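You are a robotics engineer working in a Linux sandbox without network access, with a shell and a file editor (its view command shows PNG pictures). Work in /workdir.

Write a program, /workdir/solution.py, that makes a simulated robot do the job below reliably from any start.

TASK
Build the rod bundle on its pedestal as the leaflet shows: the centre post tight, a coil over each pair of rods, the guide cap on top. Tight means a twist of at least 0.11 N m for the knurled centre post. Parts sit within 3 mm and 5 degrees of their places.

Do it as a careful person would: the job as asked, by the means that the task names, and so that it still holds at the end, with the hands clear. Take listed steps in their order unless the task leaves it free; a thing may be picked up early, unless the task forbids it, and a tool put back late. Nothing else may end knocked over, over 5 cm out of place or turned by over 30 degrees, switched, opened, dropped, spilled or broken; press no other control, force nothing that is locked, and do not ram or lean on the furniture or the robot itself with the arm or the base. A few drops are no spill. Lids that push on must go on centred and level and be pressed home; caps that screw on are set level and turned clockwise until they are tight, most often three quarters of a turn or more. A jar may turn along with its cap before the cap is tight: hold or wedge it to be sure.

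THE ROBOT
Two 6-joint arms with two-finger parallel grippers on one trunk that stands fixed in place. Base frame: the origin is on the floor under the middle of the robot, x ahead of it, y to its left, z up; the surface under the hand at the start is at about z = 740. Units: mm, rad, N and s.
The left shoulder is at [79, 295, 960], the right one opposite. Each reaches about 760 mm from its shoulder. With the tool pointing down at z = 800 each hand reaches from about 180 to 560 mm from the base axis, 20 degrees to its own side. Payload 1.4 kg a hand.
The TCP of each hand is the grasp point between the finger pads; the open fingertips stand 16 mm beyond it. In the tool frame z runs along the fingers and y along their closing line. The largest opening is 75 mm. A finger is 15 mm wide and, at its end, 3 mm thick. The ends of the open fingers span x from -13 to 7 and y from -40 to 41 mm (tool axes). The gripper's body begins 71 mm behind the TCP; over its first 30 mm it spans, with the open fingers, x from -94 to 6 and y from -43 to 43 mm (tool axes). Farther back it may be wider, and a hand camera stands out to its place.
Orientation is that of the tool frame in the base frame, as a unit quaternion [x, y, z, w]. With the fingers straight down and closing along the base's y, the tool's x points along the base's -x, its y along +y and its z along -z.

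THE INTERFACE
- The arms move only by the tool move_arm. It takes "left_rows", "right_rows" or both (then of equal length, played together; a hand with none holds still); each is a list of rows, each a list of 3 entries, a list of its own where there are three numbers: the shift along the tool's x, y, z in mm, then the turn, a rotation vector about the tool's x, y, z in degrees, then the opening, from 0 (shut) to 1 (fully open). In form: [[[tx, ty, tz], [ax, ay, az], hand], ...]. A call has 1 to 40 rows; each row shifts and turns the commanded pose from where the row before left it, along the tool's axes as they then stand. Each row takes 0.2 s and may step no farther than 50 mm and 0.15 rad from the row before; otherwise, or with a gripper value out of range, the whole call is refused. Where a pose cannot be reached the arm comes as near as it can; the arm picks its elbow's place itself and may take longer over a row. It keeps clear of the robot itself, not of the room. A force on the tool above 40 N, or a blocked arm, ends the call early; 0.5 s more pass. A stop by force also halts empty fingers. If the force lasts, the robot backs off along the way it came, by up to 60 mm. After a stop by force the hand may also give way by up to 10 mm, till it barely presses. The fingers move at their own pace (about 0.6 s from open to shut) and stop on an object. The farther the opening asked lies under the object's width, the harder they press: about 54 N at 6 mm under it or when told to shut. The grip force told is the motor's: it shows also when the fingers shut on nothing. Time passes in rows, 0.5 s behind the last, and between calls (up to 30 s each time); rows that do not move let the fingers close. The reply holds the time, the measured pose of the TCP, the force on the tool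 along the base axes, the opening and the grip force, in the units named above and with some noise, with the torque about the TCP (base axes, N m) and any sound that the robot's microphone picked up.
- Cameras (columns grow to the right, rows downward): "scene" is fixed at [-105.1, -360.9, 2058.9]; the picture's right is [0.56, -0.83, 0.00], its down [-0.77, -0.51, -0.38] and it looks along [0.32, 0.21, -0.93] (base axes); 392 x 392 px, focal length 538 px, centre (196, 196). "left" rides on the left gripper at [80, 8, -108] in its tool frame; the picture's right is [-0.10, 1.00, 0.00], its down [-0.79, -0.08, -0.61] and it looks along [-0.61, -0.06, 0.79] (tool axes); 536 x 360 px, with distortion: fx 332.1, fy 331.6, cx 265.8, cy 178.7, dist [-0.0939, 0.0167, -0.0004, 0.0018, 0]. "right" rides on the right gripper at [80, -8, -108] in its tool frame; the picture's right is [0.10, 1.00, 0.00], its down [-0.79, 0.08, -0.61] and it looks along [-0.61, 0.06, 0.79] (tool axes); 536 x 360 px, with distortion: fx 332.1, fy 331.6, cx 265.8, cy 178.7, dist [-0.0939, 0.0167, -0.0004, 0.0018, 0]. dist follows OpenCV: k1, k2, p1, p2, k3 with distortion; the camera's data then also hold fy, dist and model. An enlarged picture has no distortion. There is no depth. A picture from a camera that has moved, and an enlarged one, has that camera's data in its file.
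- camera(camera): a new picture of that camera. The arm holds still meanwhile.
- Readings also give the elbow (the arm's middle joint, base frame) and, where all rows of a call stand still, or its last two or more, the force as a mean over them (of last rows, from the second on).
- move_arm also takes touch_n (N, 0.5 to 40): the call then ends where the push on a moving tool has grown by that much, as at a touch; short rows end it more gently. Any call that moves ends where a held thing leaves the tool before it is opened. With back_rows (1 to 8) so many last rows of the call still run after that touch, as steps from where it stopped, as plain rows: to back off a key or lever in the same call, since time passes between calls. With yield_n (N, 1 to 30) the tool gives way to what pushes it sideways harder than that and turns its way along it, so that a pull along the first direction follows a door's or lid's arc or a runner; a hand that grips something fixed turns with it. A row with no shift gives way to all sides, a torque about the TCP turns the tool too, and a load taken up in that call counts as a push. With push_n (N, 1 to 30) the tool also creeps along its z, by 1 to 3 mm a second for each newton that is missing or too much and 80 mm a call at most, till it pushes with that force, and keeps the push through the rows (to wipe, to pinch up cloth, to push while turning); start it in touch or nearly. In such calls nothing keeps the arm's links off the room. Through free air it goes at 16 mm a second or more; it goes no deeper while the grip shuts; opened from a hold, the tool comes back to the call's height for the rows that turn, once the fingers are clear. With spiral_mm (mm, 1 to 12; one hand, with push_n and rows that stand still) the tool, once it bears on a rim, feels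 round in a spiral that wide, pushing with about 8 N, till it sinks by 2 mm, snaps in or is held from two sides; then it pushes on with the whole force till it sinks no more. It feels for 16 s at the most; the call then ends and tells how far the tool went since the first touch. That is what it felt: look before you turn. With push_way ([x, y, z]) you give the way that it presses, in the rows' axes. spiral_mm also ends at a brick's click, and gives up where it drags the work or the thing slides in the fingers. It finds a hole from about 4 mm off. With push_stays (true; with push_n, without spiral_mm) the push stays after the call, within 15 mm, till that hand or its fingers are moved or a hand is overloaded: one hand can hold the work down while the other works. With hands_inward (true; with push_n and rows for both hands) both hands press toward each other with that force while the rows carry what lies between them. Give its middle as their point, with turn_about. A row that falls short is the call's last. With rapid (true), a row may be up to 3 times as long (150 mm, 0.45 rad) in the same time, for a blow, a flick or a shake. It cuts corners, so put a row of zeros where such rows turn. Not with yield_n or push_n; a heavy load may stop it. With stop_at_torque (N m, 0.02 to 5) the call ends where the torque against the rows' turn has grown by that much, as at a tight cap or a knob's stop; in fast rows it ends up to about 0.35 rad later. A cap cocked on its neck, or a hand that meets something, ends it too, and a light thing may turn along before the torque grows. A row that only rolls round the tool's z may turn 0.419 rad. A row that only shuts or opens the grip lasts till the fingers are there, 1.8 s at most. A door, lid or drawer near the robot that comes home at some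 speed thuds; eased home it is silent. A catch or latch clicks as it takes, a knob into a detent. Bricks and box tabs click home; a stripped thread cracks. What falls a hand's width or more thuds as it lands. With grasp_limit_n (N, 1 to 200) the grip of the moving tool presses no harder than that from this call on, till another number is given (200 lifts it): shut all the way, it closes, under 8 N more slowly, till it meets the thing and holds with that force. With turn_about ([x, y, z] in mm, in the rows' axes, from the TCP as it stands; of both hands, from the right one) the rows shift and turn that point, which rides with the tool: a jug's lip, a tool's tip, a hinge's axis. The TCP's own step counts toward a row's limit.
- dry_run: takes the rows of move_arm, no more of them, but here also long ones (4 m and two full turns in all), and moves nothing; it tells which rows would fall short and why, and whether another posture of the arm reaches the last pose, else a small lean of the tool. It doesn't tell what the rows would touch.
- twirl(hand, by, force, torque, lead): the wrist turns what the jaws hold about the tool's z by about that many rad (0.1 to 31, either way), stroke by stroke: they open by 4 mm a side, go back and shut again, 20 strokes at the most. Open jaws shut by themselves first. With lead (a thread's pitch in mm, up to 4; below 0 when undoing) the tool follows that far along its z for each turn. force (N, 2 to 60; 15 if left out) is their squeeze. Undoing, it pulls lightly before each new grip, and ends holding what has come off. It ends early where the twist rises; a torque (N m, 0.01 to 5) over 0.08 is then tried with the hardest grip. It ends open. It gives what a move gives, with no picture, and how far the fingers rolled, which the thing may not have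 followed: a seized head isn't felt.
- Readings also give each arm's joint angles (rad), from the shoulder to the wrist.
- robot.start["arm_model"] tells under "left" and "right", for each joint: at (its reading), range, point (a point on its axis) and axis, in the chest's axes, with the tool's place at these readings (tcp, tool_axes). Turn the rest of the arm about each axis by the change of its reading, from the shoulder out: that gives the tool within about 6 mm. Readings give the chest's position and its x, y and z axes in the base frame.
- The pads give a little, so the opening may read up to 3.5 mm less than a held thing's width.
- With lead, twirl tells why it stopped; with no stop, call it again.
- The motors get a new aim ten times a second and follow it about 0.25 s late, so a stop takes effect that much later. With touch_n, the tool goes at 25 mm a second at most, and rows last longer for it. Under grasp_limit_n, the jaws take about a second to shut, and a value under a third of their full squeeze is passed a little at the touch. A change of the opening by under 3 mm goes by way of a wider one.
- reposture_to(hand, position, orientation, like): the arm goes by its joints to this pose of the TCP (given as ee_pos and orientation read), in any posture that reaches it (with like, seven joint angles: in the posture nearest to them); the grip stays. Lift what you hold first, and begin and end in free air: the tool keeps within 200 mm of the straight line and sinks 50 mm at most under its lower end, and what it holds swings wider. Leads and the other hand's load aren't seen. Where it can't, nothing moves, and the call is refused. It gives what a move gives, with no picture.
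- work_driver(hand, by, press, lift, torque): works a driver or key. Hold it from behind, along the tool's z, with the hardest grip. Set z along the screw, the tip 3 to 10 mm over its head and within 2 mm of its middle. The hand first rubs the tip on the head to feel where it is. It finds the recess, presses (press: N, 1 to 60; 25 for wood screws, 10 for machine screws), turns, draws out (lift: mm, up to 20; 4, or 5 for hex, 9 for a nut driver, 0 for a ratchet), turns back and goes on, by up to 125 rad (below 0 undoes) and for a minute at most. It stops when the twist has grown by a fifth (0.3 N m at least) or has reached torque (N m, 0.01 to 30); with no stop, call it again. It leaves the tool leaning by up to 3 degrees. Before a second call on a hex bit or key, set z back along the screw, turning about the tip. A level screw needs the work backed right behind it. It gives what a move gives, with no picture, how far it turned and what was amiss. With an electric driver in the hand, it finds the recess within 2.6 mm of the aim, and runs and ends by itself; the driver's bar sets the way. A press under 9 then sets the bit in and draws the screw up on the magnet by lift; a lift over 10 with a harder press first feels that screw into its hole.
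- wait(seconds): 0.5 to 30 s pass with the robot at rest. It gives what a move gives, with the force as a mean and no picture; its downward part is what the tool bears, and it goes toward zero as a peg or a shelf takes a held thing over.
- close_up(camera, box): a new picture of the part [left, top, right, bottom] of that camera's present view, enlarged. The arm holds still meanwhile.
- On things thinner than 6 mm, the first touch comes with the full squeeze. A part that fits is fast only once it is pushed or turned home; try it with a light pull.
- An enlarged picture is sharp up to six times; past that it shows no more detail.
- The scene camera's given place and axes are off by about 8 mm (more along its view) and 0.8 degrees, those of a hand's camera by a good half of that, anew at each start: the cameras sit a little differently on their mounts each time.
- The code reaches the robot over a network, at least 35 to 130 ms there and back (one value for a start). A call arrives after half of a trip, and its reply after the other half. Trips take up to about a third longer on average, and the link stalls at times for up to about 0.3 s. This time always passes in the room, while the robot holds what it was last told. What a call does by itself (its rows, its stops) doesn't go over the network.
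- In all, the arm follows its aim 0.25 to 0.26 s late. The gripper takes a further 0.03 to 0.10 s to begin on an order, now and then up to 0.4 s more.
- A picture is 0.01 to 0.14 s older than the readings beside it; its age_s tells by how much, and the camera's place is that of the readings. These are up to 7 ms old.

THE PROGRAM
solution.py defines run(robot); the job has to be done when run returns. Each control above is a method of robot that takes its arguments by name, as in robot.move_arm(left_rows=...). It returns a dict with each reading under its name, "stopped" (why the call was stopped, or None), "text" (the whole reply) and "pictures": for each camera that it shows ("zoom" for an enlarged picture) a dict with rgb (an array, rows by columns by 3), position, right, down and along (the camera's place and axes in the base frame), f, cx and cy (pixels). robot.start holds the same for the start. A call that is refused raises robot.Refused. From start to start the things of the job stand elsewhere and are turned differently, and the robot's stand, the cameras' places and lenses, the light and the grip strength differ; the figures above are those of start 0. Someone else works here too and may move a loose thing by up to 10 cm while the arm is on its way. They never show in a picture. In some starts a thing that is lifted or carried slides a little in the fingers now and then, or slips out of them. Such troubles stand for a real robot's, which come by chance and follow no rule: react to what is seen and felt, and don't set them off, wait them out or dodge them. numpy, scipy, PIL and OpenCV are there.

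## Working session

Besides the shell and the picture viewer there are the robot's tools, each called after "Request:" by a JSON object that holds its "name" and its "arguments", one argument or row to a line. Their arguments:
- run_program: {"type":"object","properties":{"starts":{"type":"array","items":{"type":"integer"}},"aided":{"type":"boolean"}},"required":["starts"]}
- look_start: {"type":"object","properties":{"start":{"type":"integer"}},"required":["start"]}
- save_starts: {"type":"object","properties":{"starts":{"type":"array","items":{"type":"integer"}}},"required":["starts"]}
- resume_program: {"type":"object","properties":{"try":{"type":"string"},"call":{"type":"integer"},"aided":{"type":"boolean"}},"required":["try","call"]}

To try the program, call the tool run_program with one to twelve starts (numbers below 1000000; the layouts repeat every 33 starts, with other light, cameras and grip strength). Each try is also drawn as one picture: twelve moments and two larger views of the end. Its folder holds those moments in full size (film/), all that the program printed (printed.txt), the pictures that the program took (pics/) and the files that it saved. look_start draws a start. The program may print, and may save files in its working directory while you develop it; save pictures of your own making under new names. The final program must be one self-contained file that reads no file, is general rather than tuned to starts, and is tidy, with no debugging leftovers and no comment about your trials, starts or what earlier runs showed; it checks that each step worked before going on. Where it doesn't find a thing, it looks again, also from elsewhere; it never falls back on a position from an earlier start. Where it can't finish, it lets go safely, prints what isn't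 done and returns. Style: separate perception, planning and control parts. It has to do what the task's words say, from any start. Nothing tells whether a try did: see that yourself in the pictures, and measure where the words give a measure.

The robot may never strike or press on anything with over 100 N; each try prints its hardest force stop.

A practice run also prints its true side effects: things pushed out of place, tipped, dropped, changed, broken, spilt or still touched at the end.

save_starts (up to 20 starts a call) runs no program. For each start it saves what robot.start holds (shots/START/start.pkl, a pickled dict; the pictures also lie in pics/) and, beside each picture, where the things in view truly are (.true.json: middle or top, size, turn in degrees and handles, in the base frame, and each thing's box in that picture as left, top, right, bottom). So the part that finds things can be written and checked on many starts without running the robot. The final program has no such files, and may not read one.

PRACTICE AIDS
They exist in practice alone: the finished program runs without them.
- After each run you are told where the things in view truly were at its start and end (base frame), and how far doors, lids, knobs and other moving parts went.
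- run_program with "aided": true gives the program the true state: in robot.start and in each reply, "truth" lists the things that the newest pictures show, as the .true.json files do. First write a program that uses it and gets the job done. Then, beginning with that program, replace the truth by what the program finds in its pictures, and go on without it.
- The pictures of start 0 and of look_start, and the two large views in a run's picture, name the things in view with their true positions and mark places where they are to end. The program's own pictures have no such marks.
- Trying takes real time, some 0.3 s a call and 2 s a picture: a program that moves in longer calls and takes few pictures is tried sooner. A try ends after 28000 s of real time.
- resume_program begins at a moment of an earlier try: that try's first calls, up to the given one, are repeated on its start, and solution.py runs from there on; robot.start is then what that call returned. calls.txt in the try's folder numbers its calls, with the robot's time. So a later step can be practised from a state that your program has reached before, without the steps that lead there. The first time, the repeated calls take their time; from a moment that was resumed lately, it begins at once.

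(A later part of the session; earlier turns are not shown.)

```bash
cd /workdir && cat src/c_robot.py src/d_vision.py
```

```text
# =====================================================================================
# Model of the robot
# =====================================================================================
class Kinematics:
    """One arm: the ideal linkage that the readings follow, and the true one as calibrated."""

    SHOULDER, UPPER_ARM, FOREARM, WRIST, TCP = 20.0, 264.0, (-60.0, 0.0, 245.0), 74.0, (44.0, 0.0, 166.3)
    LOW = np.array([-2.58, -1.53, 0.36, -1.53, 0.04, -2.05])
    HIGH = np.array([3.01, 2.05, 3.05, 1.53, 3.10, 2.05])
    MASSES = ((1, 1.2, (0, 0, 132)), (2, 0.9, (-50, 0, 120)), (3, 0.45, (0, 0, 50)),
              (4, 0.35, (0, 0, 20)), (5, 0.7, (10, 0, 70)))
    # Expected size of the errors: joint offsets, sag per N m, place of the base, place of the tool.
    ERROR_SIZE = np.r_[[2.5 * DEG] * 6, np.array([0.01, 0.15, 0.2, 0.6, 0.6, 0.6]) * DEG,
                       12, 4, 5, np.array([0.4, 1.2, 0.1]) * DEG, [1.5] * 3, [0.5 * DEG] * 3]

    def __init__(self, side):
        self.sign = 1.0 if side == "right" else -1.0
        self.base = np.array([60.0, -300.0 * self.sign, 960.0])
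        self.errors = np.zeros(24)

    def links(self, q):
        """Frames of the six links and of the tool."""
        q = np.moveaxis(q, -1, 0)
        frames = [shift(self.base) @ turn("z", self.sign * q[0])]
        for offset, joint in (((self.SHOULDER, 0, 0), turn("y", q[1])),
                              ((0, 0, self.UPPER_ARM), turn("y", q[2])),
                              (self.FOREARM, turn("y", q[3])),
                              ((0, 0, self.WRIST), turn("x", self.sign * (q[4] - np.pi / 2))),
                              ((0, 0, 0), turn("z", self.sign * q[5])),
                              (self.TCP, np.eye(4))):
            frames.append(frames[-1] @ shift(offset) @ joint)
        return frames

    def ideal_tool(self, q):
        return self.links(q)[-1]

    def ideal_joints(self, T):
        """Joint angles for a pose of the ideal linkage; out of reach, the elbow comes out straight."""
        wrist = T[..., :3, 3] - T[..., :3, :3] @ self.TCP - self.base
        swing = np.arctan2(wrist[..., 1], wrist[..., 0])
        R = turn("z", -swing) @ T
        pitch = (np.arctan2(R[..., 0, 2], R[..., 2, 2]) + 1) % (2 * np.pi) - 1
        lean = -np.arcsin(np.clip(R[..., 1, 2], -1, 1))
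        roll = np.arctan2(R[..., 1, 0], R[..., 1, 1])
        x = np.hypot(wrist[..., 0], wrist[..., 1]) - self.SHOULDER - self.WRIST * np.sin(pitch)
        z = wrist[..., 2] - self.WRIST * np.cos(pitch)
        a, b = self.UPPER_ARM, np.linalg.norm(self.FOREARM)
        bend = np.arccos(np.clip((x * x + z * z - a * a - b * b) / (2 * a * b), -1, 1))
        shoulder = np.arctan2(x, z) - np.arctan2(b * np.sin(bend), a + b * np.cos(bend))
        elbow = bend + np.arctan2(-self.FOREARM[0], self.FOREARM[2])
        return np.stack([self.sign * swing, shoulder, elbow, pitch - shoulder - elbow,
                         np.pi / 2 + self.sign * lean, self.sign * roll], -1)

    def gravity_torque(self, q):
        frames, torque = self.links(q), np.zeros(np.shape(q))
        for link, mass, centre in self.MASSES:
            place = frames[link][..., :3, :] @ np.r_[centre, 1]
            for joint, axis, sign in ((1, 1, 1), (2, 1, 1), (3, 1, 1), (4, 0, self.sign), (5, 2, self.sign)):
                if joint <= link:
                    moment = np.cross(place - frames[joint][..., :3, 3], -9.81e-3 * mass * UP)
                    torque[..., joint] += sign * (moment * frames[joint][..., :3, axis]).sum(-1)
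        return torque

    def _ends(self):
        return turned_about(np.eye(4), twist(self.errors[12:18]), self.base), twist(self.errors[18:])

    def tool(self, q, torque=None):
        """Where the tool truly is at these readings."""
        torque = self.gravity_torque(q) if torque is None else torque
        base, tool = self._ends()
        return base @ self.ideal_tool(q + self.errors[:6] + self.errors[6:12] * torque) @ tool

    def joints(self, T):
        """The readings at which the tool truly is at T."""
        base, tool = self._ends()
        q = self.ideal_joints(inverse(base) @ T @ inverse(tool)) - self.errors[:6]
        return q - self.errors[6:12] * self.gravity_torque(q)

    def margin(self, q):
        """How far the joints are from their limits and the elbow from being straight."""
        stretched = q[..., 2] + self.errors[2] - self.LOW[2]
        return np.minimum(np.minimum(q - self.LOW, self.HIGH - q).min(-1), stretched)


class Gripper:
    """The hand in the tool's frame: convex pieces for what it hides, spheres for what it may touch."""

    FULL = 75.0
    # Cuts through a finger: z, least x, greatest x, thickness.
    CUTS = np.array([(16, -3.7, 7, 2.85), (0, -17.8, 7.5, 5.35), (-12, -34, 7.5, 7.4), (-22, -51, 7.5, 11.5),
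                     (-35, -94, 7.5, 16.5), (-58, -94, 7.5, 22)])

    def __init__(self, camera_place):
        finger = []
        for z in np.r_[16:-23:-3.8, -29:-59:-7]:
            low, high, thick = (np.interp(-z, -self.CUTS[:, 0], self.CUTS[:, k]) for k in (1, 2, 3))
            radius = min(thick / 2, 5.5)
            along = np.linspace(low + radius, high - radius, int((high - low) / max(3.5, 1.5 * radius)) + 1)
            finger += [(x, y, z, radius) for x in along for y in {radius, thick - radius}]
        self.finger = np.array(finger)
        body = [(x, y, z, 14) for x in np.linspace(-82, -5, 6) for y in np.linspace(-36, 36, 6) for z in (-72, -88)]
        body += [(-44, 0, z, 33) for z in (-105, -130, -155)]
        body += [(*(camera_place + (4, 0, -6)), 23)]
        body += [(*p, 12) for p in np.linspace(camera_place + (0, 0, -12), (-10, 0, -110), 7)]
        self.body = np.array(body)

    def spheres(self, opening):
        finger = self.finger + (0, opening / 2, 0, 0)
        return np.vstack([finger, finger * (1, -1, 1, 1), self.body])

    def pieces(self, opening):
        pieces = [np.array([(x, y, z) for x in (-95, 8) for y in (-50, 50) for z in (-56, -95)])]
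        for side in (1, -1):
            for cuts in zip(self.CUTS, self.CUTS[1:]):
                pieces.append(np.array([(x, side * (opening / 2 + y), z) for z, low, high, thick in cuts
                                        for x in (low, high) for y in (0, thick)]))
        return pieces


def arm_spheres(kinematics, q):
    """Spheres around the forearm and the wrist, for each row of joint angles."""
    frames = kinematics.links(q)
    along = [(2, (-60, 0, z), 40) for z in (0, 60, 120, 180, 245)] + [(3, (0, 0, 35), 42), (4, (0, 0, 0), 42)]
    centres = np.stack([frames[link][..., :3, :] @ np.r_[p, 1] for link, p, _ in along], -2)
    radii = np.broadcast_to([[r] for *_, r in along], centres.shape[:-1] + (1,))
    return np.concatenate([centres, radii], -1)


# =====================================================================================
# Perception: pictures and the fitting of shapes to them
# =====================================================================================
def camera_pose(picture):
    axes = np.array([picture["right"], picture["down"], picture["along"]]).T
    return pose(Rotation.from_matrix(axes).as_matrix(), picture["position"])


class View:
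    """An undistorted picture, the pose of its camera, which pixels are hidden, and what may hide more."""

    blockers = ()

    def __init__(self, picture, camera):
        self.image = cv2.GaussianBlur(picture["rgb"].astype(np.float32), (0, 0), 0.8)
        self.focal, self.centre = picture["f"], np.array([picture["cx"], picture["cy"]]) - 0.5
        self.camera = camera
        self.hidden = np.zeros(self.image.shape[:2], np.uint8)

    @property
    def eye(self):
        return self.camera[:3, 3]

    def project(self, P):
        local = apply(inverse(self.camera), P)
        return local[..., :2] / np.maximum(local[..., 2:], 1) * self.focal + self.centre

    def rays(self, pixels):
        flat = (np.asarray(pixels, float) - self.centre) / self.focal
        return unit(np.concatenate([flat, np.ones(flat.shape[:-1] + (1,))], -1)) @ self.camera[:3, :3].T

    def at_height(self, pixels, z):
        rays = self.rays(pixels)
        return self.eye + rays * (z - self.eye[2]) / np.minimum(rays[..., 2:], -1e-3)

    def scale(self, point):
        """Pixels per mm at a point."""
        return self.focal / max(apply(inverse(self.camera), point)[2], 1)

    def silhouette(self, pieces):
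        mask = np.zeros_like(self.hidden)
        for piece in pieces:
            outline = cv2.convexHull(np.int32(np.clip(self.project(piece), -2e4, 2e4) * 16))
            cv2.fillConvexPoly(mask, outline, 1, shift=4)
        return mask

    def without(self, pieces, border=2):
        """The same view, with what these convex pieces cover counted as hidden."""
        other = copy(self)
        other.hidden = self.hidden | cv2.dilate(self.silhouette(pieces), np.ones((2 * border + 1,) * 2, np.uint8))
        return other

    def among(self, things):
        """The same view, with these things hiding whatever lies behind or within them."""
        other = copy(self)
        other.blockers = things
        return other

    def patch(self, layer, point, mm, pixels):
        """A small square view around a point, and a layer of this picture as it lies in that view."""
        other, factor = copy(self), pixels / (mm * self.scale(point))
        offset = pixels / 2 - self.project(point) * factor
        other.focal, other.centre = self.focal * factor, self.centre * factor + offset
        other.hidden = np.zeros((pixels, pixels), np.uint8)
        smooth = cv2.GaussianBlur(np.float32(layer), (0, 0), 0.4 / factor)
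        return other, cv2.warpAffine(smooth, np.c_[np.eye(2) * factor, offset], (pixels, pixels))

    def lookup(self, layer, pixels, outside=0):
        x, y = np.moveaxis(np.rint(pixels).astype(int), -1, 0)
        rows, columns = layer.shape
        inside = (x > 2) & (x < columns - 3) & (y > 2) & (y < rows - 3)
        return np.where(inside, layer[y.clip(0, rows - 1), x.clip(0, columns - 1)], outside)

    def shows(self, P):
        return self.lookup(self.hidden, self.project(P), 1) == 0


def visible_edges(view, shape, T):
    eye = apply(inverse(T), view.eye)
    edges = shape.edges(eye)
    edges = edges[view.shows(apply(T, edges[:, :3]))]
    steps = np.r_[0.7, 1.5, 2.5, 4, 6, 8:60:3.0][:, None]
    toward_eye = edges[:, None, :3] + unit(eye - edges[:, :3])[:, None] * steps
    edges = edges[(shape.distance(toward_eye) > -0.12).all(1)]
    steps = np.arange(2, 150, 4.0)
    P = apply(T, edges[:, :3])
    toward_eye, free = P[:, None] + unit(view.eye - P)[:, None] * steps[:, None], np.ones(len(P), bool)
    for thing in view.blockers if len(P) else ():
        if distance(toward_eye[::4, ::2], thing.middle).min() < thing.shape.size / 2 + 10:
            free &= (thing.distance(toward_eye) > np.minimum(0.1 * steps - 0.7, 1.5)).all(1)
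    return edges[free]


def match_edges(view, T, edges, window):
    """Seeks each edge along its normal in the picture; gives the place, the normal and a weight."""
    pixels = view.project(apply(T, edges[:, :3]))
    normal = unit((edges[:, 3:6] @ (inverse(view.camera) @ T)[:3, :3].T)[:, :2])
    offsets = np.arange(-window - 1, window + 1.01, 0.5)
    across = pixels[:, None] + normal[:, None] * offsets[:, None]
    along = normal[:, None, ::-1] * (-1.5, 1.5)
    profile = sum(cv2.remap(view.image, np.float32(across + k * along), None, cv2.INTER_CUBIC,
                            borderMode=cv2.BORDER_REPLICATE) for k in (-1, 0, 1)) / 3
    slope, offsets = profile[:, 2:] - profile[:, :-2], offsets[1:-1]
    strength = np.where(edges[:, 6:].any(1)[:, None], np.einsum("nkc,nc->nk", slope, edges[:, 6:]),
                        np.linalg.norm(slope, axis=2) / 1.7)
    before, middle, after = strength[:, :-2], strength[:, 1:-1], strength[:, 2:]
    peaks = np.where((middle >= after) & (middle > before), np.maximum(middle, 0), 0)
    best = np.arange(len(edges)), np.argmax(np.sqrt(peaks) * np.exp(-0.5 * (offsets[1:-1] / window) ** 2), 1)
    refinement = 0.25 * (before - after)[best] / np.minimum((before - 2 * middle + after)[best], -1e-6)
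    found = pixels + normal * (offsets[1:-1][best[1]] + refinement.clip(-0.5, 0.5))[:, None]
    return found, normal, np.where(peaks[best] > 1.2, np.minimum(peaks[best] / 4, 1), 0)


def fit_edges(view, thing):
    """The thing as this view shows it: its edges fitted to the picture, under its pose as a prior.

    A seventh unknown takes up the blur that makes all outlines look a little wider or narrower."""
    shape, T, swell = thing.shape, thing.pose, 0.0
    scale = view.scale(apply(T, shape.middle))
    prior = np.zeros((7, 7))
    prior[:6, :6], prior[6, 6] = np.linalg.inv(thing.cov), (0.25 + shape.blur * scale) ** -2
    doubt = np.sqrt(np.trace(thing.cov[:3, :3]) / 3 + np.trace(thing.cov[3:, 3:]) / 3 * (shape.size / 4) ** 2)
    widest = np.clip(2 * doubt * scale, 4, np.clip(shape.size * scale / 12, 4, 22))
    for window in np.r_[np.geomspace(widest, 2, 3 + int(widest / 5)), 2]:
        edges = visible_edges(view, shape, T)
        if len(edges) < 12:
            return Thing(shape, thing.pose, thing.cov)
        found, normal, weight = match_edges(view, T, edges, window)
        for tolerance in np.maximum(window / np.array([1, 1.75, 2.5]), 0.8):
            to_camera = inverse(view.camera) @ T
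            P = apply(to_camera, edges[:, :3])
            error = ((found - view.project(apply(T, edges[:, :3]))) * normal).sum(1) - swell
            slope = np.c_[normal, -(normal * P[:, :2]).sum(1) / P[:, 2]] * view.focal / P[:, 2:] @ to_camera[:3, :3]
            J = np.c_[slope, np.cross(edges[:, :3], slope), np.ones(len(P))]
            w = weight / (1 + (error / tolerance) ** 2) ** 2 / tolerance ** 2
            information = J.T @ (J * w[:, None]) + prior
            so_far = np.r_[untwist(inverse(thing.pose) @ T), swell]
            step = np.linalg.solve(information, J.T @ (w * error) - prior @ so_far)
            T, swell = T @ twist(step[:6]), swell + step[6]
    met = (weight > 0.3) & (abs(error) < 1.2)
    return Thing(shape, T, np.linalg.inv(information)[:6, :6], float(met.mean()), int(met.sum()))


def merit(fit):
    """How much speaks for a fit: the edges that were found, less a part of those that weren't."""
    return fit.found * (1.7 - 0.7 / max(fit.score, 0.1))


def refit(view, thing, mm, degrees):
    """The thing as a further view shows it, given that it may seem to have moved by so much."""
    return fit_edges(view, Thing(thing.shape, thing.pose, thing.cov + spread(thing.pose, mm, degrees)))


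def refit_nearby(view, thing, mm, degrees):
    """The same; where the fit is poor, the thing is also sought a little aside."""
    best = refit(view, thing, mm, degrees)
    if best.score < 0.75:
        fits = [refit(view, replace(thing, pose=shift(aside) @ thing.pose), mm, degrees)
                for aside in np.vstack([circle(3.5, (0, 0, 0), 6), circle(7, (0, 0, 0), 10)])]
        best = max([best] + fits, key=lambda fit: merit(fit) - distance(fit.middle, thing.middle))
    return best
```

```bash
cd /workdir && cat src/e_finding.py
```

```text
# =====================================================================================
# Perception: finding the things, and where the hands truly are
# =====================================================================================
def colour_features(image):
    """Red and blue against green, and brightness, all as logarithms."""
    logs = np.log(image + 2)
    return logs[..., 0] - logs[..., 1], logs[..., 2] - logs[..., 1], logs.mean(-1)


class Palette:
    """Tells colours apart relative to the green table, as each camera has a cast of its own."""

    def __init__(self, views):
        red, blue, light = colour_features(np.vstack([view.image for view in views]))
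        green = (red > -0.5) & (red < -0.12) & (blue > -0.3) & (blue < 0) & (light > 3.5)
        self.red, self.blue, self.light = (np.median(feature[green]) for feature in (red, blue, light))

    def masks(self, view):
        red, blue, light = colour_features(view.image)
        red, blue = red - self.red, blue - self.blue
        table = (np.hypot(red, blue) < 0.09) & (view.hidden == 0)
        light = light - (np.percentile(light[table], 70) if table.mean() > 0.03 else self.light)
        board = (blue > 0.33) & (blue < 0.7)
        copper = (red > 0.47) & (blue < -0.1)
        cream = (red > 0.17) & (red < 0.4) & (blue > -0.16) & (blue < 0.03) & (light > -0.25)
        near_copper = cv2.dilate(np.uint8(copper), np.ones((5, 5), np.uint8)) > 0
        masks = {"table": table, "copper": copper, "cream": cream, "blue": blue > 0.7,
                 "brass": (red > 0.15) & (blue < -0.16) & ~near_copper,
                 "white": (red > 0.12) & (blue > 0.04) & (blue < 0.25) & (light > -0.4),
                 "black": (red > 0.08) & (blue > 0.03) & (blue < 0.36) & (light < -0.55),
                 "rod": ~table & ~board & ~copper & (light < 0.25)}
        return {name: mask & (view.hidden == 0) for name, mask in masks.items()}


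def blob_places(view, mask, shape):
    """Middles of the patches of a mask that have about the size of this shape."""
    mask = cv2.morphologyEx(np.uint8(mask), cv2.MORPH_CLOSE, np.ones((3, 3), np.uint8))
    mask = cv2.morphologyEx(mask, cv2.MORPH_OPEN, np.ones((3, 3), np.uint8))
    _, _, stats, centres = cv2.connectedComponentsWithStats(mask)
    stand = shape.standing(shape.postures[0], TABLE_Z)
    places = []
    for area, centre in zip(stats[1:, cv2.CC_STAT_AREA], centres[1:]):
        place = view.at_height(centre, apply(stand, shape.middle)[2])
        if area > 12 and distance(place, view.eye) < 750:
            expected = view.silhouette(Thing(shape, shift(place * (1, 1, 0)) @ stand).pieces()).sum()
            if 0.2 * expected < area < 3.5 * expected:
                places.append(place)
    return places


def outline_guesses(view, mask, shape, place, postures, floors):
    """For each posture, the pose near a place whose outline covers the mask best; the best first."""
    likely = np.where(view.hidden, 0, np.where(mask, 1, -0.7))
    patch, likely = view.patch(likely, place, 2.2 * shape.size, 110)
    guesses = []
    for posture in postures:
        for floor in floors:
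            stand = shape.standing(posture, floor)
            height = apply(stand, shape.middle)[2]
            middle = patch.at_height((55, 55), height)
            outline = patch.silhouette(Thing(shape, shift(middle * (1, 1, 0)) @ stand).pieces())
            cover = cv2.matchTemplate(likely, np.float32(outline[20:90, 20:90]), cv2.TM_CCORR)
            _, best, _, corner = cv2.minMaxLoc(cover)
            middle = patch.at_height(np.add(corner, 35), height)
            guesses.append((best, best / max(outline.sum(), 1), shift(middle * (1, 1, 0)) @ stand))
    return sorted(guesses, key=lambda guess: -guess[0])


def recognise(view, mask, shape, place, postures, floors=(TABLE_Z + 4,), tries=4):
    """The best fit of a shape near a place; its score is for both edges and colour."""
    guesses = outline_guesses(view, mask, shape, place, postures, floors)
    if guesses[0][1] < 0.1:
        return None
    fits = []
    for cover, _, T in guesses[:tries]:
        fit = fit_edges(view, Thing(shape, T, spread(T, (4, 4, 3 + len(floors)), shape.wobble)))
        fits.append((fit.score + cover / guesses[0][0], fit))
    best = max(fits, key=lambda entry: entry[0])[1]
    if len(shape.spins) > 1:
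        turned = [best.pose @ turn("z", spin * DEG) for spin in shape.spins]
        best = max((fit_edges(view, Thing(shape, T, spread(T, 1.5, (3, 3, 8)))) for T in turned),
                   key=lambda fit: fit.score)
    outline = (view.silhouette(best.pieces()) > 0) & (view.hidden == 0)
    best.score *= min(1.0, mask[outline].sum() / (0.45 * outline.sum() + 1))
    return best


def find_fingertips(view, opening):
    """How far the fingers are shifted from where the camera's given place would have them."""
    shape = Fingertips(opening)
    edges = shape.edges(view.eye)
    shifts = shift(np.stack(grid(*[np.arange(-18, 18.1, 1.5)] * 3), -1))
    light = colour_features(view.image)[2]
    contrast = sum(side * view.lookup(light, view.project(apply(shifts, edges[:, :3] + side * edges[:, 3:6])))
                   for side in (1, -1))
    T = shifts[np.argmax(contrast.clip(-0.5, 0.5).mean(1))]
    return fit_edges(view, Thing(shape, T, spread(T, 3, 0.01)))


def find_leaflet(views):
    """The leaflet's pose from pairs of a view and its masks: white within its border, table around it."""
    half, along = LEAFLET.WIDTH / 2, np.linspace(-0.9, 0.9, 13) * LEAFLET.WIDTH / 2
    heights = np.linspace(15, 200, 7)

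    def border(gap):
        front = np.c_[0 * along - gap, along, 0 * along] if gap > 0 else LEAFLET.sheet(along, 0 * along - gap)
        return np.vstack([front, LEAFLET.sheet(*grid((-half - gap, half + gap), heights))])

    best = np.array([600.0, 0, 0])
    for steps, counts, gap in (((12, 20, 5 * DEG), (18, 15, 3), 14), ((3, 4, 1.25 * DEG), (6, 7, 4), 5)):
        x, y, yaw = grid(*[b + s * np.arange(-n, n + 1) for b, s, n in zip(best, steps, counts)])
        poses = shift(np.c_[x, y, 0 * x + TABLE_Z]) @ turn("z", yaw)
        inner, outer = apply(poses, border(-gap)), apply(poses, border(gap))
        votes = sum((view.lookup(masks["white"], view.project(inner)) & view.lookup(masks["table"], view.project(outer)))
                    .sum(1) for view, masks in views)
        winners = votes >= 0.95 * votes.max()
        best = np.array([x[winners].mean(), y[winners].mean(), yaw[winners].mean()])
    return Thing(LEAFLET, shift((best[0], best[1], TABLE_Z)) @ turn("z", best[2]), fitted=True)


def table_bounds(views):
    """The least and greatest x and y at which the table is seen."""
    points = []
    for view, masks in views:
        solid = cv2.erode(np.uint8(masks["table"]), np.ones((7, 7), np.uint8))
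        points.append(view.at_height(np.argwhere(solid[::3, ::3])[:, ::-1] * 3, TABLE_Z))
    return np.percentile(np.vstack(points)[:, :2], (0.1, 99.9), axis=0)


def bare_spots(views):
    """Places on the table, each with the radius within which nothing but table was seen."""
    x, y = np.arange(150, 700, 10), np.arange(-600, 600, 10)
    cells = np.stack(grid(x, y, [TABLE_Z]), -1)
    bare = np.any([view.lookup(masks["table"], view.project(cells)) for view, masks in views], axis=0)
    room = cv2.distanceTransform(np.pad(np.uint8(bare).reshape(len(x), -1), 1), cv2.DIST_L2, 5)[1:-1, 1:-1]
    return np.c_[cells, 10 * room.ravel()][bare]


def update_stock(scene, views, counts, upset=False):
    """Brings the loose things of the scene up to date with wide views, given as pairs with their masks."""
    backdrop = [box_corners(*scene.SHELF)] + [piece for thing in scene.things if thing.fitted for piece in thing.pieces()]
    views = [(view.without(backdrop, 4), masks) for view, masks in views]
    for shape, count in counts.items():
        places, near = [], 12 + shape.size / 4
        for view, masks in views:
            mask = masks[shape.colour] & (view.hidden == 0)
            places += [(view, mask, place) for place in blob_places(view, mask, shape) if scene.on_table(place)]
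        for thing in scene.loose(shape):
            in_view = any(distance(view.eye, thing.middle) < 450 and view.shows(apply(thing.pose, shape.corners)).all()
                          for view, _ in views)
            if in_view and all(distance(place[:2], thing.middle[:2]) > near for *_, place in places):
                scene.things.remove(thing)
        places.sort(key=lambda entry: -entry[0].shows(circle(shape.size / 2, entry[2], 12)).mean()
                    + distance(entry[0].eye, entry[2]) / 1000)
        tried = []
        for view, mask, place in places:
            known = [thing for thing in scene.loose(shape) if distance(place[:2], thing.middle[:2]) < near]
            if any(thing.score > 0.7 for thing in known) or sum(distance(place, old) < near for old in tried) > 1:
                continue
            tried.append(place)
            fit = recognise(view, mask, shape, place, shape.all_postures if upset else shape.postures, tries=3)
            if fit and fit.score > 0.35:
                rivals = [fit] + [thing for thing in scene.loose(shape) if distance(fit.middle, thing.middle) < near]
                scene.things = [thing for thing in scene.things if thing not in rivals]
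                scene.things.append(max(rivals, key=lambda thing: thing.score))
        for thing in sorted(scene.loose(shape), key=lambda thing: -thing.score)[count:]:
            scene.things.remove(thing)


def racked_rods(rack):
    poses = [shift(apply(rack.pose, place - UP * RACK.DEPTH)) for place in RACK.PLACES]
    return [Thing(ROD, T, spread(T, 0.7, (1.5, 1.5, 0.1))) for T in poses]


def pinched(shape, T, frame):
    """A part that was at T in the tool's frame, once the pads have squared and centred it."""
    point = apply(frame, PAD)
    T = turned_about(T, aligning(T[:3, 2], T[:3, 2] * (1, 0, 1)), apply(T, point))
    T = shift(-apply(T, point) * (0, 1, 0)) @ T
    return Thing(shape, T, spread(T, (1.5, 0.5, 1.0), (1.0, 2.5, 2.5), shift(PAD)))


def fit_held(view, tool, held):
    """The part in a hand, in the tool's frame.  Where it isn't as before, it is sought slid and swung."""
    T = tool @ held.pose
    loose = spread(T, (2, 0.5, 2), (1, 4, 3), tool @ shift(PAD))
    best = fit_edges(view, Thing(held.shape, T, held.cov + loose / 50))
    for reach in (0, 1) if best.score < 0.93 else ():
        if reach and best.score > 0.7:
            break
        slide, swing = grid(np.arange(-15, 16, 5), np.arange(-30, 31, 6)) if reach else ([0], [0])
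        fits = []
        for s, a in zip(slide, swing):
            start = tool @ shift(PAD) @ turn("y", a * DEG) @ shift(-PAD) @ held.pose @ rise(float(s))
            fits.append(fit_edges(view, Thing(held.shape, start, loose)))
        fit = fit_edges(view, Thing(held.shape, max(fits, key=merit).pose, loose))
        if merit(fit) > merit(best) + (15 if reach else 6):
            best = fit
    return replace(best, pose=inverse(tool) @ best.pose)


@dataclass
class Sighting:
    """The pedestal as fitted in the frame of a tool, and the joint angles at the time."""

    kinematics: Kinematics
    joints: np.ndarray
    pedestal: Thing


def calibrate(sightings):
    """Fits the errors of the arms so that all sightings agree on a level pedestal; gives that pedestal."""
    groups = []
    first = sightings[0].kinematics.tool(sightings[0].joints) @ sightings[0].pedestal.pose
    start = np.r_[first[:2, 3], np.arctan2(first[1, 0], first[0, 0])]
    for kinematics in {sighting.kinematics: None for sighting in sightings}:
        own = [sighting for sighting in sightings if sighting.kinematics is kinematics]
        q = np.array([sighting.joints for sighting in own])
        seen, weights = [], []
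        for sighting, tool in zip(own, kinematics.tool(q)):
            T = sighting.pedestal.pose
            quarter = QUARTERS[np.argmax((tool @ T @ QUARTERS)[:, :3, 0] @ first[:3, 0])]
            cov = sighting.pedestal.cov + spread(T, 0.35, 0.12)
            seen.append((T, inverse(quarter)))
            weights.append(np.linalg.cholesky(np.linalg.inv(cov)).T)
        groups.append((kinematics, q, kinematics.gravity_torque(q), *np.swapaxes(seen, 0, 1), np.array(weights)))

    def pedestal_pose(x):
        return shift((x[0], x[1], TABLE_Z + PEDESTAL.HEIGHT)) @ turn("z", x[2])

    def residuals(x):
        parts = [x[3:]]
        for (kinematics, q, torque, seen, quarters, weights), errors in zip(groups, x[3:].reshape(-1, 24)):
            kinematics.errors = errors * kinematics.ERROR_SIZE
            miss = untwist(inverse(kinematics.tool(q, torque) @ seen) @ pedestal_pose(x) @ quarters)
            miss = np.einsum("nij,nj->ni", weights, miss)
            parts.append((miss / (1 + (miss ** 2).sum(1, keepdims=True) / 25) ** 0.25).ravel())
        return np.concatenate(parts)

    x = least_squares(residuals, np.r_[start, np.zeros(24 * len(groups))], x_scale="jac").x
    misfit = np.sqrt(np.mean(residuals(x)[len(x) - 3:] ** 2))
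    return Thing(PEDESTAL, pedestal_pose(x), spread(pedestal_pose(x), 0.3, 0.1), 1 / max(misfit, 1), fitted=True)
```

```bash
cd /workdir && cat src/f_planning.py
```

```text
# =====================================================================================
# Planning
# =====================================================================================
class Setback(Exception):
    """A step didn't go as planned; it may be tried again."""


class Scene:
    """What is known to be in the way."""

    SHELF = np.array([0.0, 0.0, 826.0]), np.array([165.0, 440.0, 36.0])  # the plate that the arms stand on
    FAR = 40.0  # greater gaps than this aren't told apart

    def __init__(self):
        self.things = []
        self.bounds = np.array([(-np.inf, -np.inf), (np.inf, np.inf)])
        self.spots = np.zeros((0, 4))

    def loose(self, shape):
        return [thing for thing in self.things if thing.shape is shape and not thing.fitted]

    def fitted(self, shape):
        return [thing for thing in self.things if thing.shape is shape and thing.fitted]

    def on_table(self, point):
        return np.all((point[:2] > self.bounds[0] + 10) & (point[:2] < self.bounds[1] - 10))

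    def gap_to_things(self, spheres, ignore=()):
        """The least gap to anything but the table, for each set of spheres (..., n, 4)."""
        centres, radii = spheres.reshape(-1, 4)[:, :3], spheres[..., 3].ravel()
        low, high = np.array(centres.T - radii, order="C"), np.array(centres.T + radii, order="C")
        gaps = np.minimum(self.bounds[1, 1] - high[1], self.FAR)
        solids = [(apply(thing.pose, thing.shape.corners), thing.distance) for thing in self.things if thing not in ignore]
        for corners, gap in solids + [(box_corners(*self.SHELF), lambda P: box_distance(P, *self.SHELF))]:
            near = np.flatnonzero(low[2] < corners[:, 2].max() + self.FAR)
            for axis in (1, 0):
                near = near[(low[axis, near] < corners[:, axis].max() + self.FAR)
                            & (high[axis, near] > corners[:, axis].min() - self.FAR)]
            if len(near):
                gaps[near] = np.minimum(gaps[near], gap(centres[near]) - radii[near])
        return gaps.reshape(spheres.shape[:-1]).min(-1)

    def unhidden(self, view, target):
        """The view, with the things that may stand in front of a target counted as hidden."""
        reach, height = distance(view.eye, target.middle), target.middle[2]
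        return view.without([piece for thing in self.things if thing is not target
                             for piece in thing.pieces()
                             if distance(view.eye, piece).min() < reach and piece[:, 2].max() > height + 1
                             and apply(inverse(view.camera), piece)[:, 2].min() > 20])


def gap_to_table(spheres):
    """The big spheres also keep over the flat things that lie on the table."""
    radii = spheres[..., 3]
    return (spheres[..., 2] - TABLE_Z - radii - np.where(radii > 10, 15, 0)).min(-1)


def carried(T, spheres):
    """Spheres (n, 4) at each of the poses T."""
    centres = apply(T, spheres[:, :3])
    return np.concatenate([centres, np.broadcast_to(spheres[:, 3:], centres.shape[:-1] + (1,))], -1)


def hand_spheres(arm, q, opening, load=None):
    """Spheres for the hand, the forearm and a load (a thing in the tool's frame) at joint angles q."""
    spheres = arm.gripper.spheres(opening)
    if load is not None:
        spheres = np.vstack([spheres, load.shape.spheres(load.pose)])
    return np.concatenate([carried(arm.kinematics.tool(q), spheres), arm_spheres(arm.kinematics, q)], -2)


def hand_clearance(scene, arm, q):
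    """The room that a hand has on its way.  It keeps well over the table, where things may have been moved."""
    spheres = hand_spheres(arm, q, max(arm.opening, arm.width), arm.held)
    return np.minimum(scene.gap_to_things(spheres), 0.3 * gap_to_table(spheres))


def joint_line(kinematics, a, b, step, angle=0.13):
    """Joint angles from a to b, so dense that the tool shifts by at most step and turns by at most angle."""
    tools = kinematics.ideal_tool(np.linspace(a, b, 9))
    moves = untwist(inverse(tools[:-1]) @ tools[1:])
    need = 8 * max(np.linalg.norm(moves[:, :3], axis=1).max() / step, np.linalg.norm(moves[:, 3:], axis=1).max() / angle)
    return np.linspace(a, b, int(need) + 2)[1:]


def tool_line(kinematics, a, b, step):
    """Joint angles that take the tool straight from pose a to pose b."""
    move = untwist(inverse(a) @ b)
    count = int(max(np.linalg.norm(move[:3]) / step, np.linalg.norm(move[3:]) / 0.1)) + 1
    return kinematics.joints(a @ twist(np.outer(np.arange(1, count + 1) / count, move)))


def plan_route(scene, arm, goal, wanted=18.0):
    """Corners of a free route in joint space.  At each end it may go up, or first sideways and then up."""
    kinematics = arm.kinematics

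    def gaps(q):
        return hand_clearance(scene, arm, q)

    def exits(q, floor):
        """Ways out of one end, as (length, joint angles along the way)."""
        tool, found = kinematics.tool(q), []
        for aside in np.vstack([np.zeros(3), circle(65, (0, 0, 0), 8)]):
            moved = shift(aside) @ tool
            path = np.vstack([q, tool_line(kinematics, tool, moved, 9), tool_line(kinematics, moved, rise(199.0) @ moved, 12.5)])
            good = np.cumprod((kinematics.margin(path) > min(0.03, kinematics.margin(q))) & (gaps(path) > floor)).sum()
            for up in (0, 2, 4, 6, 9, 12, 16):
                if len(path) - 16 + up <= good:
                    found.append((1.5 * np.linalg.norm(aside) + 12.5 * up, path[:len(path) - 16 + up]))
        return found or [(0.0, q[None])]

    ends = [min(wanted, gap) for gap in gaps(np.array([arm.joints, goal]))]

    def shortfall(a, b, step):
        path = joint_line(kinematics, a, b, step, step / 120)
        places = kinematics.tool(path)[:, :3, 3]
        need = np.min([gap - 1.5 + 0.15 * distance(places, kinematics.tool(q)[:3, 3])
                       for gap, q in zip(ends, (arm.joints, goal))], axis=0)
        return (np.minimum(need, wanted) - gaps(path)).max()

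    if shortfall(arm.joints, goal, 10) <= 0:
        return [goal[None]]
    pairs = [(a + b, out, into) for a, out in exits(arm.joints, ends[0] - 2.5) for b, into in exits(goal, ends[1] - 2.5)]
    pairs.sort(key=lambda pair: pair[0])
    best = (np.inf, None)
    for via in ([], [arm.raised((arm.joints[0] + goal[0]) / 2)]):
        for _, out, into in pairs[:40] + pairs[40::max(1, len(pairs) // 80)]:
            corners = [out[-1], *via, into[-1]]
            if max(shortfall(a, b, 35) for a, b in zip(corners, corners[1:])) < best[0]:
                lack = max(shortfall(a, b, 10) for a, b in zip(corners, corners[1:]))
                best = min(best, (lack, [out, *[q[None] for q in via], into[-1:], into[::-1]]), key=lambda b: b[0])
                if lack <= 0:
                    return best[1]
    if best[0] > wanted - 6:
        raise Setback("no free route")
    return best[1]


def viewpoints(scene, arm, point, ranges, gap=25.0):
    """Joint angles from which the hand's camera sees a point past the fingers, and the ways it then looks."""
    kinematics = arm.kinematics
    heading = np.arctan2(*(point - kinematics.base)[1::-1])
    yaw, pitch, across, up, reach = grid(np.arange(-75, 76, 25), np.arange(-30, 41, 14), (-0.25, 0, 0.25),
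                                         (-0.12, -0.3), ranges)
    hands = hand_down(heading + yaw * DEG, pitch * DEG)
    seen = apply(arm.mount, unit(np.c_[across, up, 1 + 0 * up]) * reach[:, None])
    tools = pose(hands[:, :3, :3], point - np.einsum("nij,nj->ni", hands[:, :3, :3], seen))
    q = kinematics.joints(tools)
    good = np.flatnonzero(kinematics.margin(q) > 0.12)
    eyes = (tools[good] @ arm.mount)[:, :3, 3]
    sight = np.linspace(eyes, point, 16, axis=1)[:, :-3]
    open_view = scene.gap_to_things(np.concatenate([sight, 0 * sight[..., :1]], -1),
                                    [thing for thing in scene.things if thing.shape is not LEAFLET]) > 5
    good, eyes = good[open_view], eyes[open_view]
    free = np.concatenate([hand_clearance(scene, arm, part) > gap for part in np.array_split(q[good], 8)])
    return q[good[free]], unit(point - eyes[free])


def spread_out(q, count):
    """So many of these joint angles, as unlike as can be, in the order of the wrist's roll."""
    scaled = q / (q.std(0) + 0.1)
    chosen = [int(np.argmax(distance(scaled, scaled.mean(0))))]
    while len(chosen) < min(count, len(q)):
        chosen.append(int(np.argmax(distance(scaled[:, None], scaled[chosen]).min(1))))
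    return q[sorted(chosen, key=lambda i: q[i, 5])]


LIFT = 45.0    # the hand comes down on a part from this height, and lifts it as far
HOVER = 22.0   # the gap under a part when it is lined up with its seat
RELEASE = 6.0  # how much wider than a part the fingers open to let it go
STROKE_STEP = 7  # degrees between the poses of a stroke
RELAY = 3.0    # the cost of setting a part down on its way


@dataclass(eq=False)
class Seat:
    """Where a part is to go: a place in the frame of a base, or of the world where there is no base."""

    shape: Shape
    base: Thing
    place: np.ndarray
    entry: float = 0.0   # how far above the place the part first meets what it goes into or onto
    drops: tuple = (0,)  # how far it may be left to slide home by itself
    rods: tuple = ()     # the rods that it slides over
    part: Thing = None

    @property
    def pose(self):
        return self.place if self.base is None else self.base.pose @ self.place

    def height(self, part):
        """How far the underside of a part is above where it is to be."""
        return (apply(part.pose, self.shape.foot) - apply(self.pose, self.shape.foot))[2]

    def clear_height(self, drop):
        """How far above its place at the seat the hand goes when it has let go."""
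        return max(self.entry + HOVER + 3, drop + LIFT)


@dataclass
class Grasp:
    cost: float
    arm: "Arm"
    frame: np.ndarray  # of the tool, in the part's frame
    width: float
    opening: float


def working_costs(scene, arm, tools, heights, opening, part=None):
    """What it costs to work at each tool pose and straight above it; infinite without reach or room."""
    _, first, same = np.unique(np.rint(tools[:, :3] * (300, 300, 300, 3)).reshape(-1, 12) + 0.0, axis=0,
                               return_index=True, return_inverse=True)
    tools, costs = tools[first], np.full(len(first), np.inf)
    q = arm.kinematics.joints(rise(heights)[:, None] @ tools)
    margin = arm.kinematics.margin(q).min(0)
    good = np.flatnonzero((margin > 0.07) & (tools[:, 2, 2] < 0.1))
    spheres = hand_spheres(arm, q[:, good], opening)
    room, tight = scene.gap_to_things(spheres, [part]).min(0), gap_to_table(spheres).min(0)
    if part is not None:
        tight = np.minimum(tight, (part.distance(spheres[..., :3]) - spheres[..., 3]).min((0, 2)))
    lean = angle_between(tools[good, :3, 2], -UP)
    cost = (0.22 / margin[good]) ** 2 + 10 / np.maximum(room, 0.1) + 2 / np.maximum(tight, 0.1) + (lean / 0.8) ** 2
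    costs[good] = np.where((room > 1.2) & (tight > 0.8), cost, np.inf)
    return costs[same.ravel()]


def sight_costs(scene, arm, tools, point):
    """What it costs that the camera, at each tool pose, sees a point badly or not at all."""
    cameras = tools @ arm.mount
    seen = apply(inverse(cameras), [point])[:, 0]
    ray = point + unit(cameras[:, :3, 3] - point)[:, None] * np.arange(20, 130, 6)[:, None]
    gaps = scene.gap_to_things(np.concatenate([ray, 0 * ray[..., :1]], -1))
    upward = -seen[:, 1] / seen[:, 2]
    return np.interp(upward, (0.25, 0.45, 0.5, 0.56, 0.8), (0, 1, 2, 7, 9)) + 0.4 * np.clip(6 - gaps, 0, 8)


def seating_costs(scene, arm, seat, frames, width):
    """Costs for each way to hold a part, each like turn of its seat, and each drop."""
    tools = (seat.pose @ seat.shape.alike @ frames[:, None]).reshape(-1, 4, 4)
    costs = np.stack([working_costs(scene, arm, tools, np.array([drop, seat.clear_height(drop)]), width + RELEASE)
                      + (drop / 20) ** 2 for drop in seat.drops], -1)
    good = np.isfinite(costs).any(1)
    mouth = apply(seat.pose, seat.shape.foot + UP * seat.entry)
    lever = distance(apply(tools[good], [-np.array(Kinematics.TCP)])[:, 0, :2], mouth[:2])
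    costs[good] += (sight_costs(scene, arm, rise(seat.entry) @ tools[good], mouth) + (lever / 60) ** 2)[:, None]
    return costs.reshape(len(frames), len(seat.shape.alike), -1)


def all_grasps(arms, shape):
    return [Grasp(grip.cost, arm, frame, grip.width, Gripper.FULL)
            for arm in arms for grip in shape.grips for frame in grip.frames()]


def batches(grasps):
    """Grasps in groups of the same arm and width, each with its frames."""
    for arm, width in {(grasp.arm, grasp.width): None for grasp in grasps}:
        batch = [grasp for grasp in grasps if grasp.arm is arm and grasp.width == width]
        yield arm, width, batch, np.array([grasp.frame for grasp in batch])


def that_take(scene, grasps, part):
    """Those of the grasps that can take a part as it lies, with the cost of that added."""
    found = []
    for arm, width, batch, frames in batches(grasps):
        openings = np.minimum(width + np.array([24, 16, 10]), Gripper.FULL)
        costs = np.array([working_costs(scene, arm, part.pose @ frames, np.array([0, 20, LIFT]), opening, part)
                          + 12 / (opening - width) for opening in openings])
        found += [replace(grasp, cost=grasp.cost + cost.min(), opening=openings[np.argmin(cost)])
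                  for grasp, cost in zip(batch, costs.T) if np.isfinite(cost.min())]
    return found


def that_seat(scene, grasps, seat):
    """Those of the grasps that can bring a part to a seat, with the cost of that added."""
    found = []
    for arm, width, batch, frames in batches(grasps):
        costs = seating_costs(scene, arm, seat, frames, width).min((1, 2))
        found += [replace(grasp, cost=grasp.cost + cost) for grasp, cost in zip(batch, costs) if np.isfinite(cost)]
    return found


def cheapest(grasps):
    return min(grasps, key=lambda grasp: grasp.cost, default=Grasp(np.inf, None, None, 0, 0))


def plan_seating(scene, arm, seat):
    """The held part, described in that like turn which suits the seat best; the drop; and their cost."""
    costs = seating_costs(scene, arm, seat, inverse(arm.held.pose)[None], arm.width)[0]
    best, drop = np.unravel_index(np.argmin(costs), costs.shape)
    alike = seat.shape.alike[best]
    both = np.kron(np.eye(2), alike[:3, :3])
    held = replace(arm.held, pose=arm.held.pose @ inverse(alike), cov=both @ arm.held.cov @ both.T)
    return held, seat.drops[drop], costs.min()


def resting_seats(scene, shape, near):
    """Where a part may be set down upright, to be taken anew."""
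    if shape is ROD:
        return [Seat(ROD, rack, shift(place - UP * RACK.DEPTH), RACK.DEPTH) for rack in scene.loose(RACK)
                for place in RACK.PLACES
                if all(distance(rod.pose[:3, 3], apply(rack.pose, place)) > 25 for rod in scene.loose(ROD))]
    spots = scene.spots[scene.spots[:, 3] > shape.size / 2 + 12, :3]
    spots = spots[scene.gap_to_things(np.c_[spots, 0 * spots[:, 0] + shape.size / 2][:, None]) > 20]
    chosen = []
    for spot in spots[np.argsort(distance(spots, near))]:
        if len(chosen) < 14 and all(distance(spot, other) > 55 for other in chosen):
            chosen.append(spot)
    yaws = range(0, 180, 30) if shape is COIL else (0,)
    return [Seat(shape, None, shift(spot - shape.foot) @ turned) for spot in chosen for turned in resting(yaws)]


def plan_delivery(scene, grasps, onward, seat):
    """The best of the grasps for a seat, and the seat to go to with it: that one or a resting place.

    Onward are all the grasps that could bring a part to the seat."""
    best = cheapest(that_seat(scene, grasps, seat)), seat
    least = cheapest(onward).cost
    if best[0].cost > cheapest(grasps).cost + least + RELAY + 5:
        onward = [grasp for grasp in onward if grasp.cost < least + 4]
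        rests = [(cheapest(that_take(scene, onward, Thing(seat.shape, rest.pose))).cost + RELAY, rest)
                 for rest in resting_seats(scene, seat.shape, seat.pose[:3, 3] * (0.8, 0.5, 1))]
        for cost, rest in sorted(rests, key=lambda entry: entry[0]):
            if cost + cheapest(grasps).cost + 2 < best[0].cost:
                first = cheapest(that_seat(scene, grasps, rest))
                if first.cost + cost < best[0].cost:
                    best = replace(first, cost=first.cost + cost), rest
    return best


def plan_fetch(scene, arms, parts, seat):
    """Which of the parts to take for a seat, and how."""
    grasps = all_grasps(arms, seat.shape)
    onward = that_seat(scene, grasps, seat)
    options = [(cheapest(that_take(scene, onward, part)), part) for part in parts]
    for part in parts:
        if min(grasp.cost for grasp, _ in options) > cheapest(onward).cost + RELAY + 8:
            options.append((plan_delivery(scene, that_take(scene, grasps, part), onward, seat)[0], part))
    grasp, part = min(options, key=lambda option: option[0].cost)
    if grasp.arm is None:
        raise Setback(f"no {seat.shape.name} can be taken")
    return grasp, part


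def side_view(scene, arm, point, unlike=(), slant=0.7):
    """Joint angles for a close look at a point, from other sides than the given ways of looking."""
    q, ways = viewpoints(scene, arm, point, (190, 240, 320))
    if not len(q):
        raise Setback("no place to look from")
    eyes = (arm.kinematics.tool(q) @ arm.mount)[:, :3, 3]
    costs = (sum(8 * np.maximum(0.7 - angle_between(ways, way), 0) for way in unlike) + distance(eyes, point) / 80
             + 4 * abs(angle_between(ways, -UP) - slant) + 0.5 * distance(q, arm.joints))
    return q[np.argmin(costs)]


def plan_stroke(scene, arms, post):
    """The longest clockwise turn that a hand can give the post: the arm, and its tool's poses in order."""
    strokes = []
    for arm in arms:
        for pitch in range(0, 41, 10):
            tools = post.pose @ replace(POST.grips[0], spins=range(360, -360, -STROKE_STEP), pitches=(pitch,)).frames()
            good = working_costs(scene, arm, tools, np.array([0, LIFT]), POST.LOOSE, post) < 7
            ends = np.flatnonzero(np.diff(np.r_[0, good, 0]))
            strokes += [(b - a - pitch / 5, arm, tools[a:b]) for a, b in zip(ends[::2], ends[1::2]) if b - a > 5]
    if not strokes:
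        raise Setback("no hand can turn the post")
    return max(strokes, key=lambda stroke: stroke[0])[1:]
```

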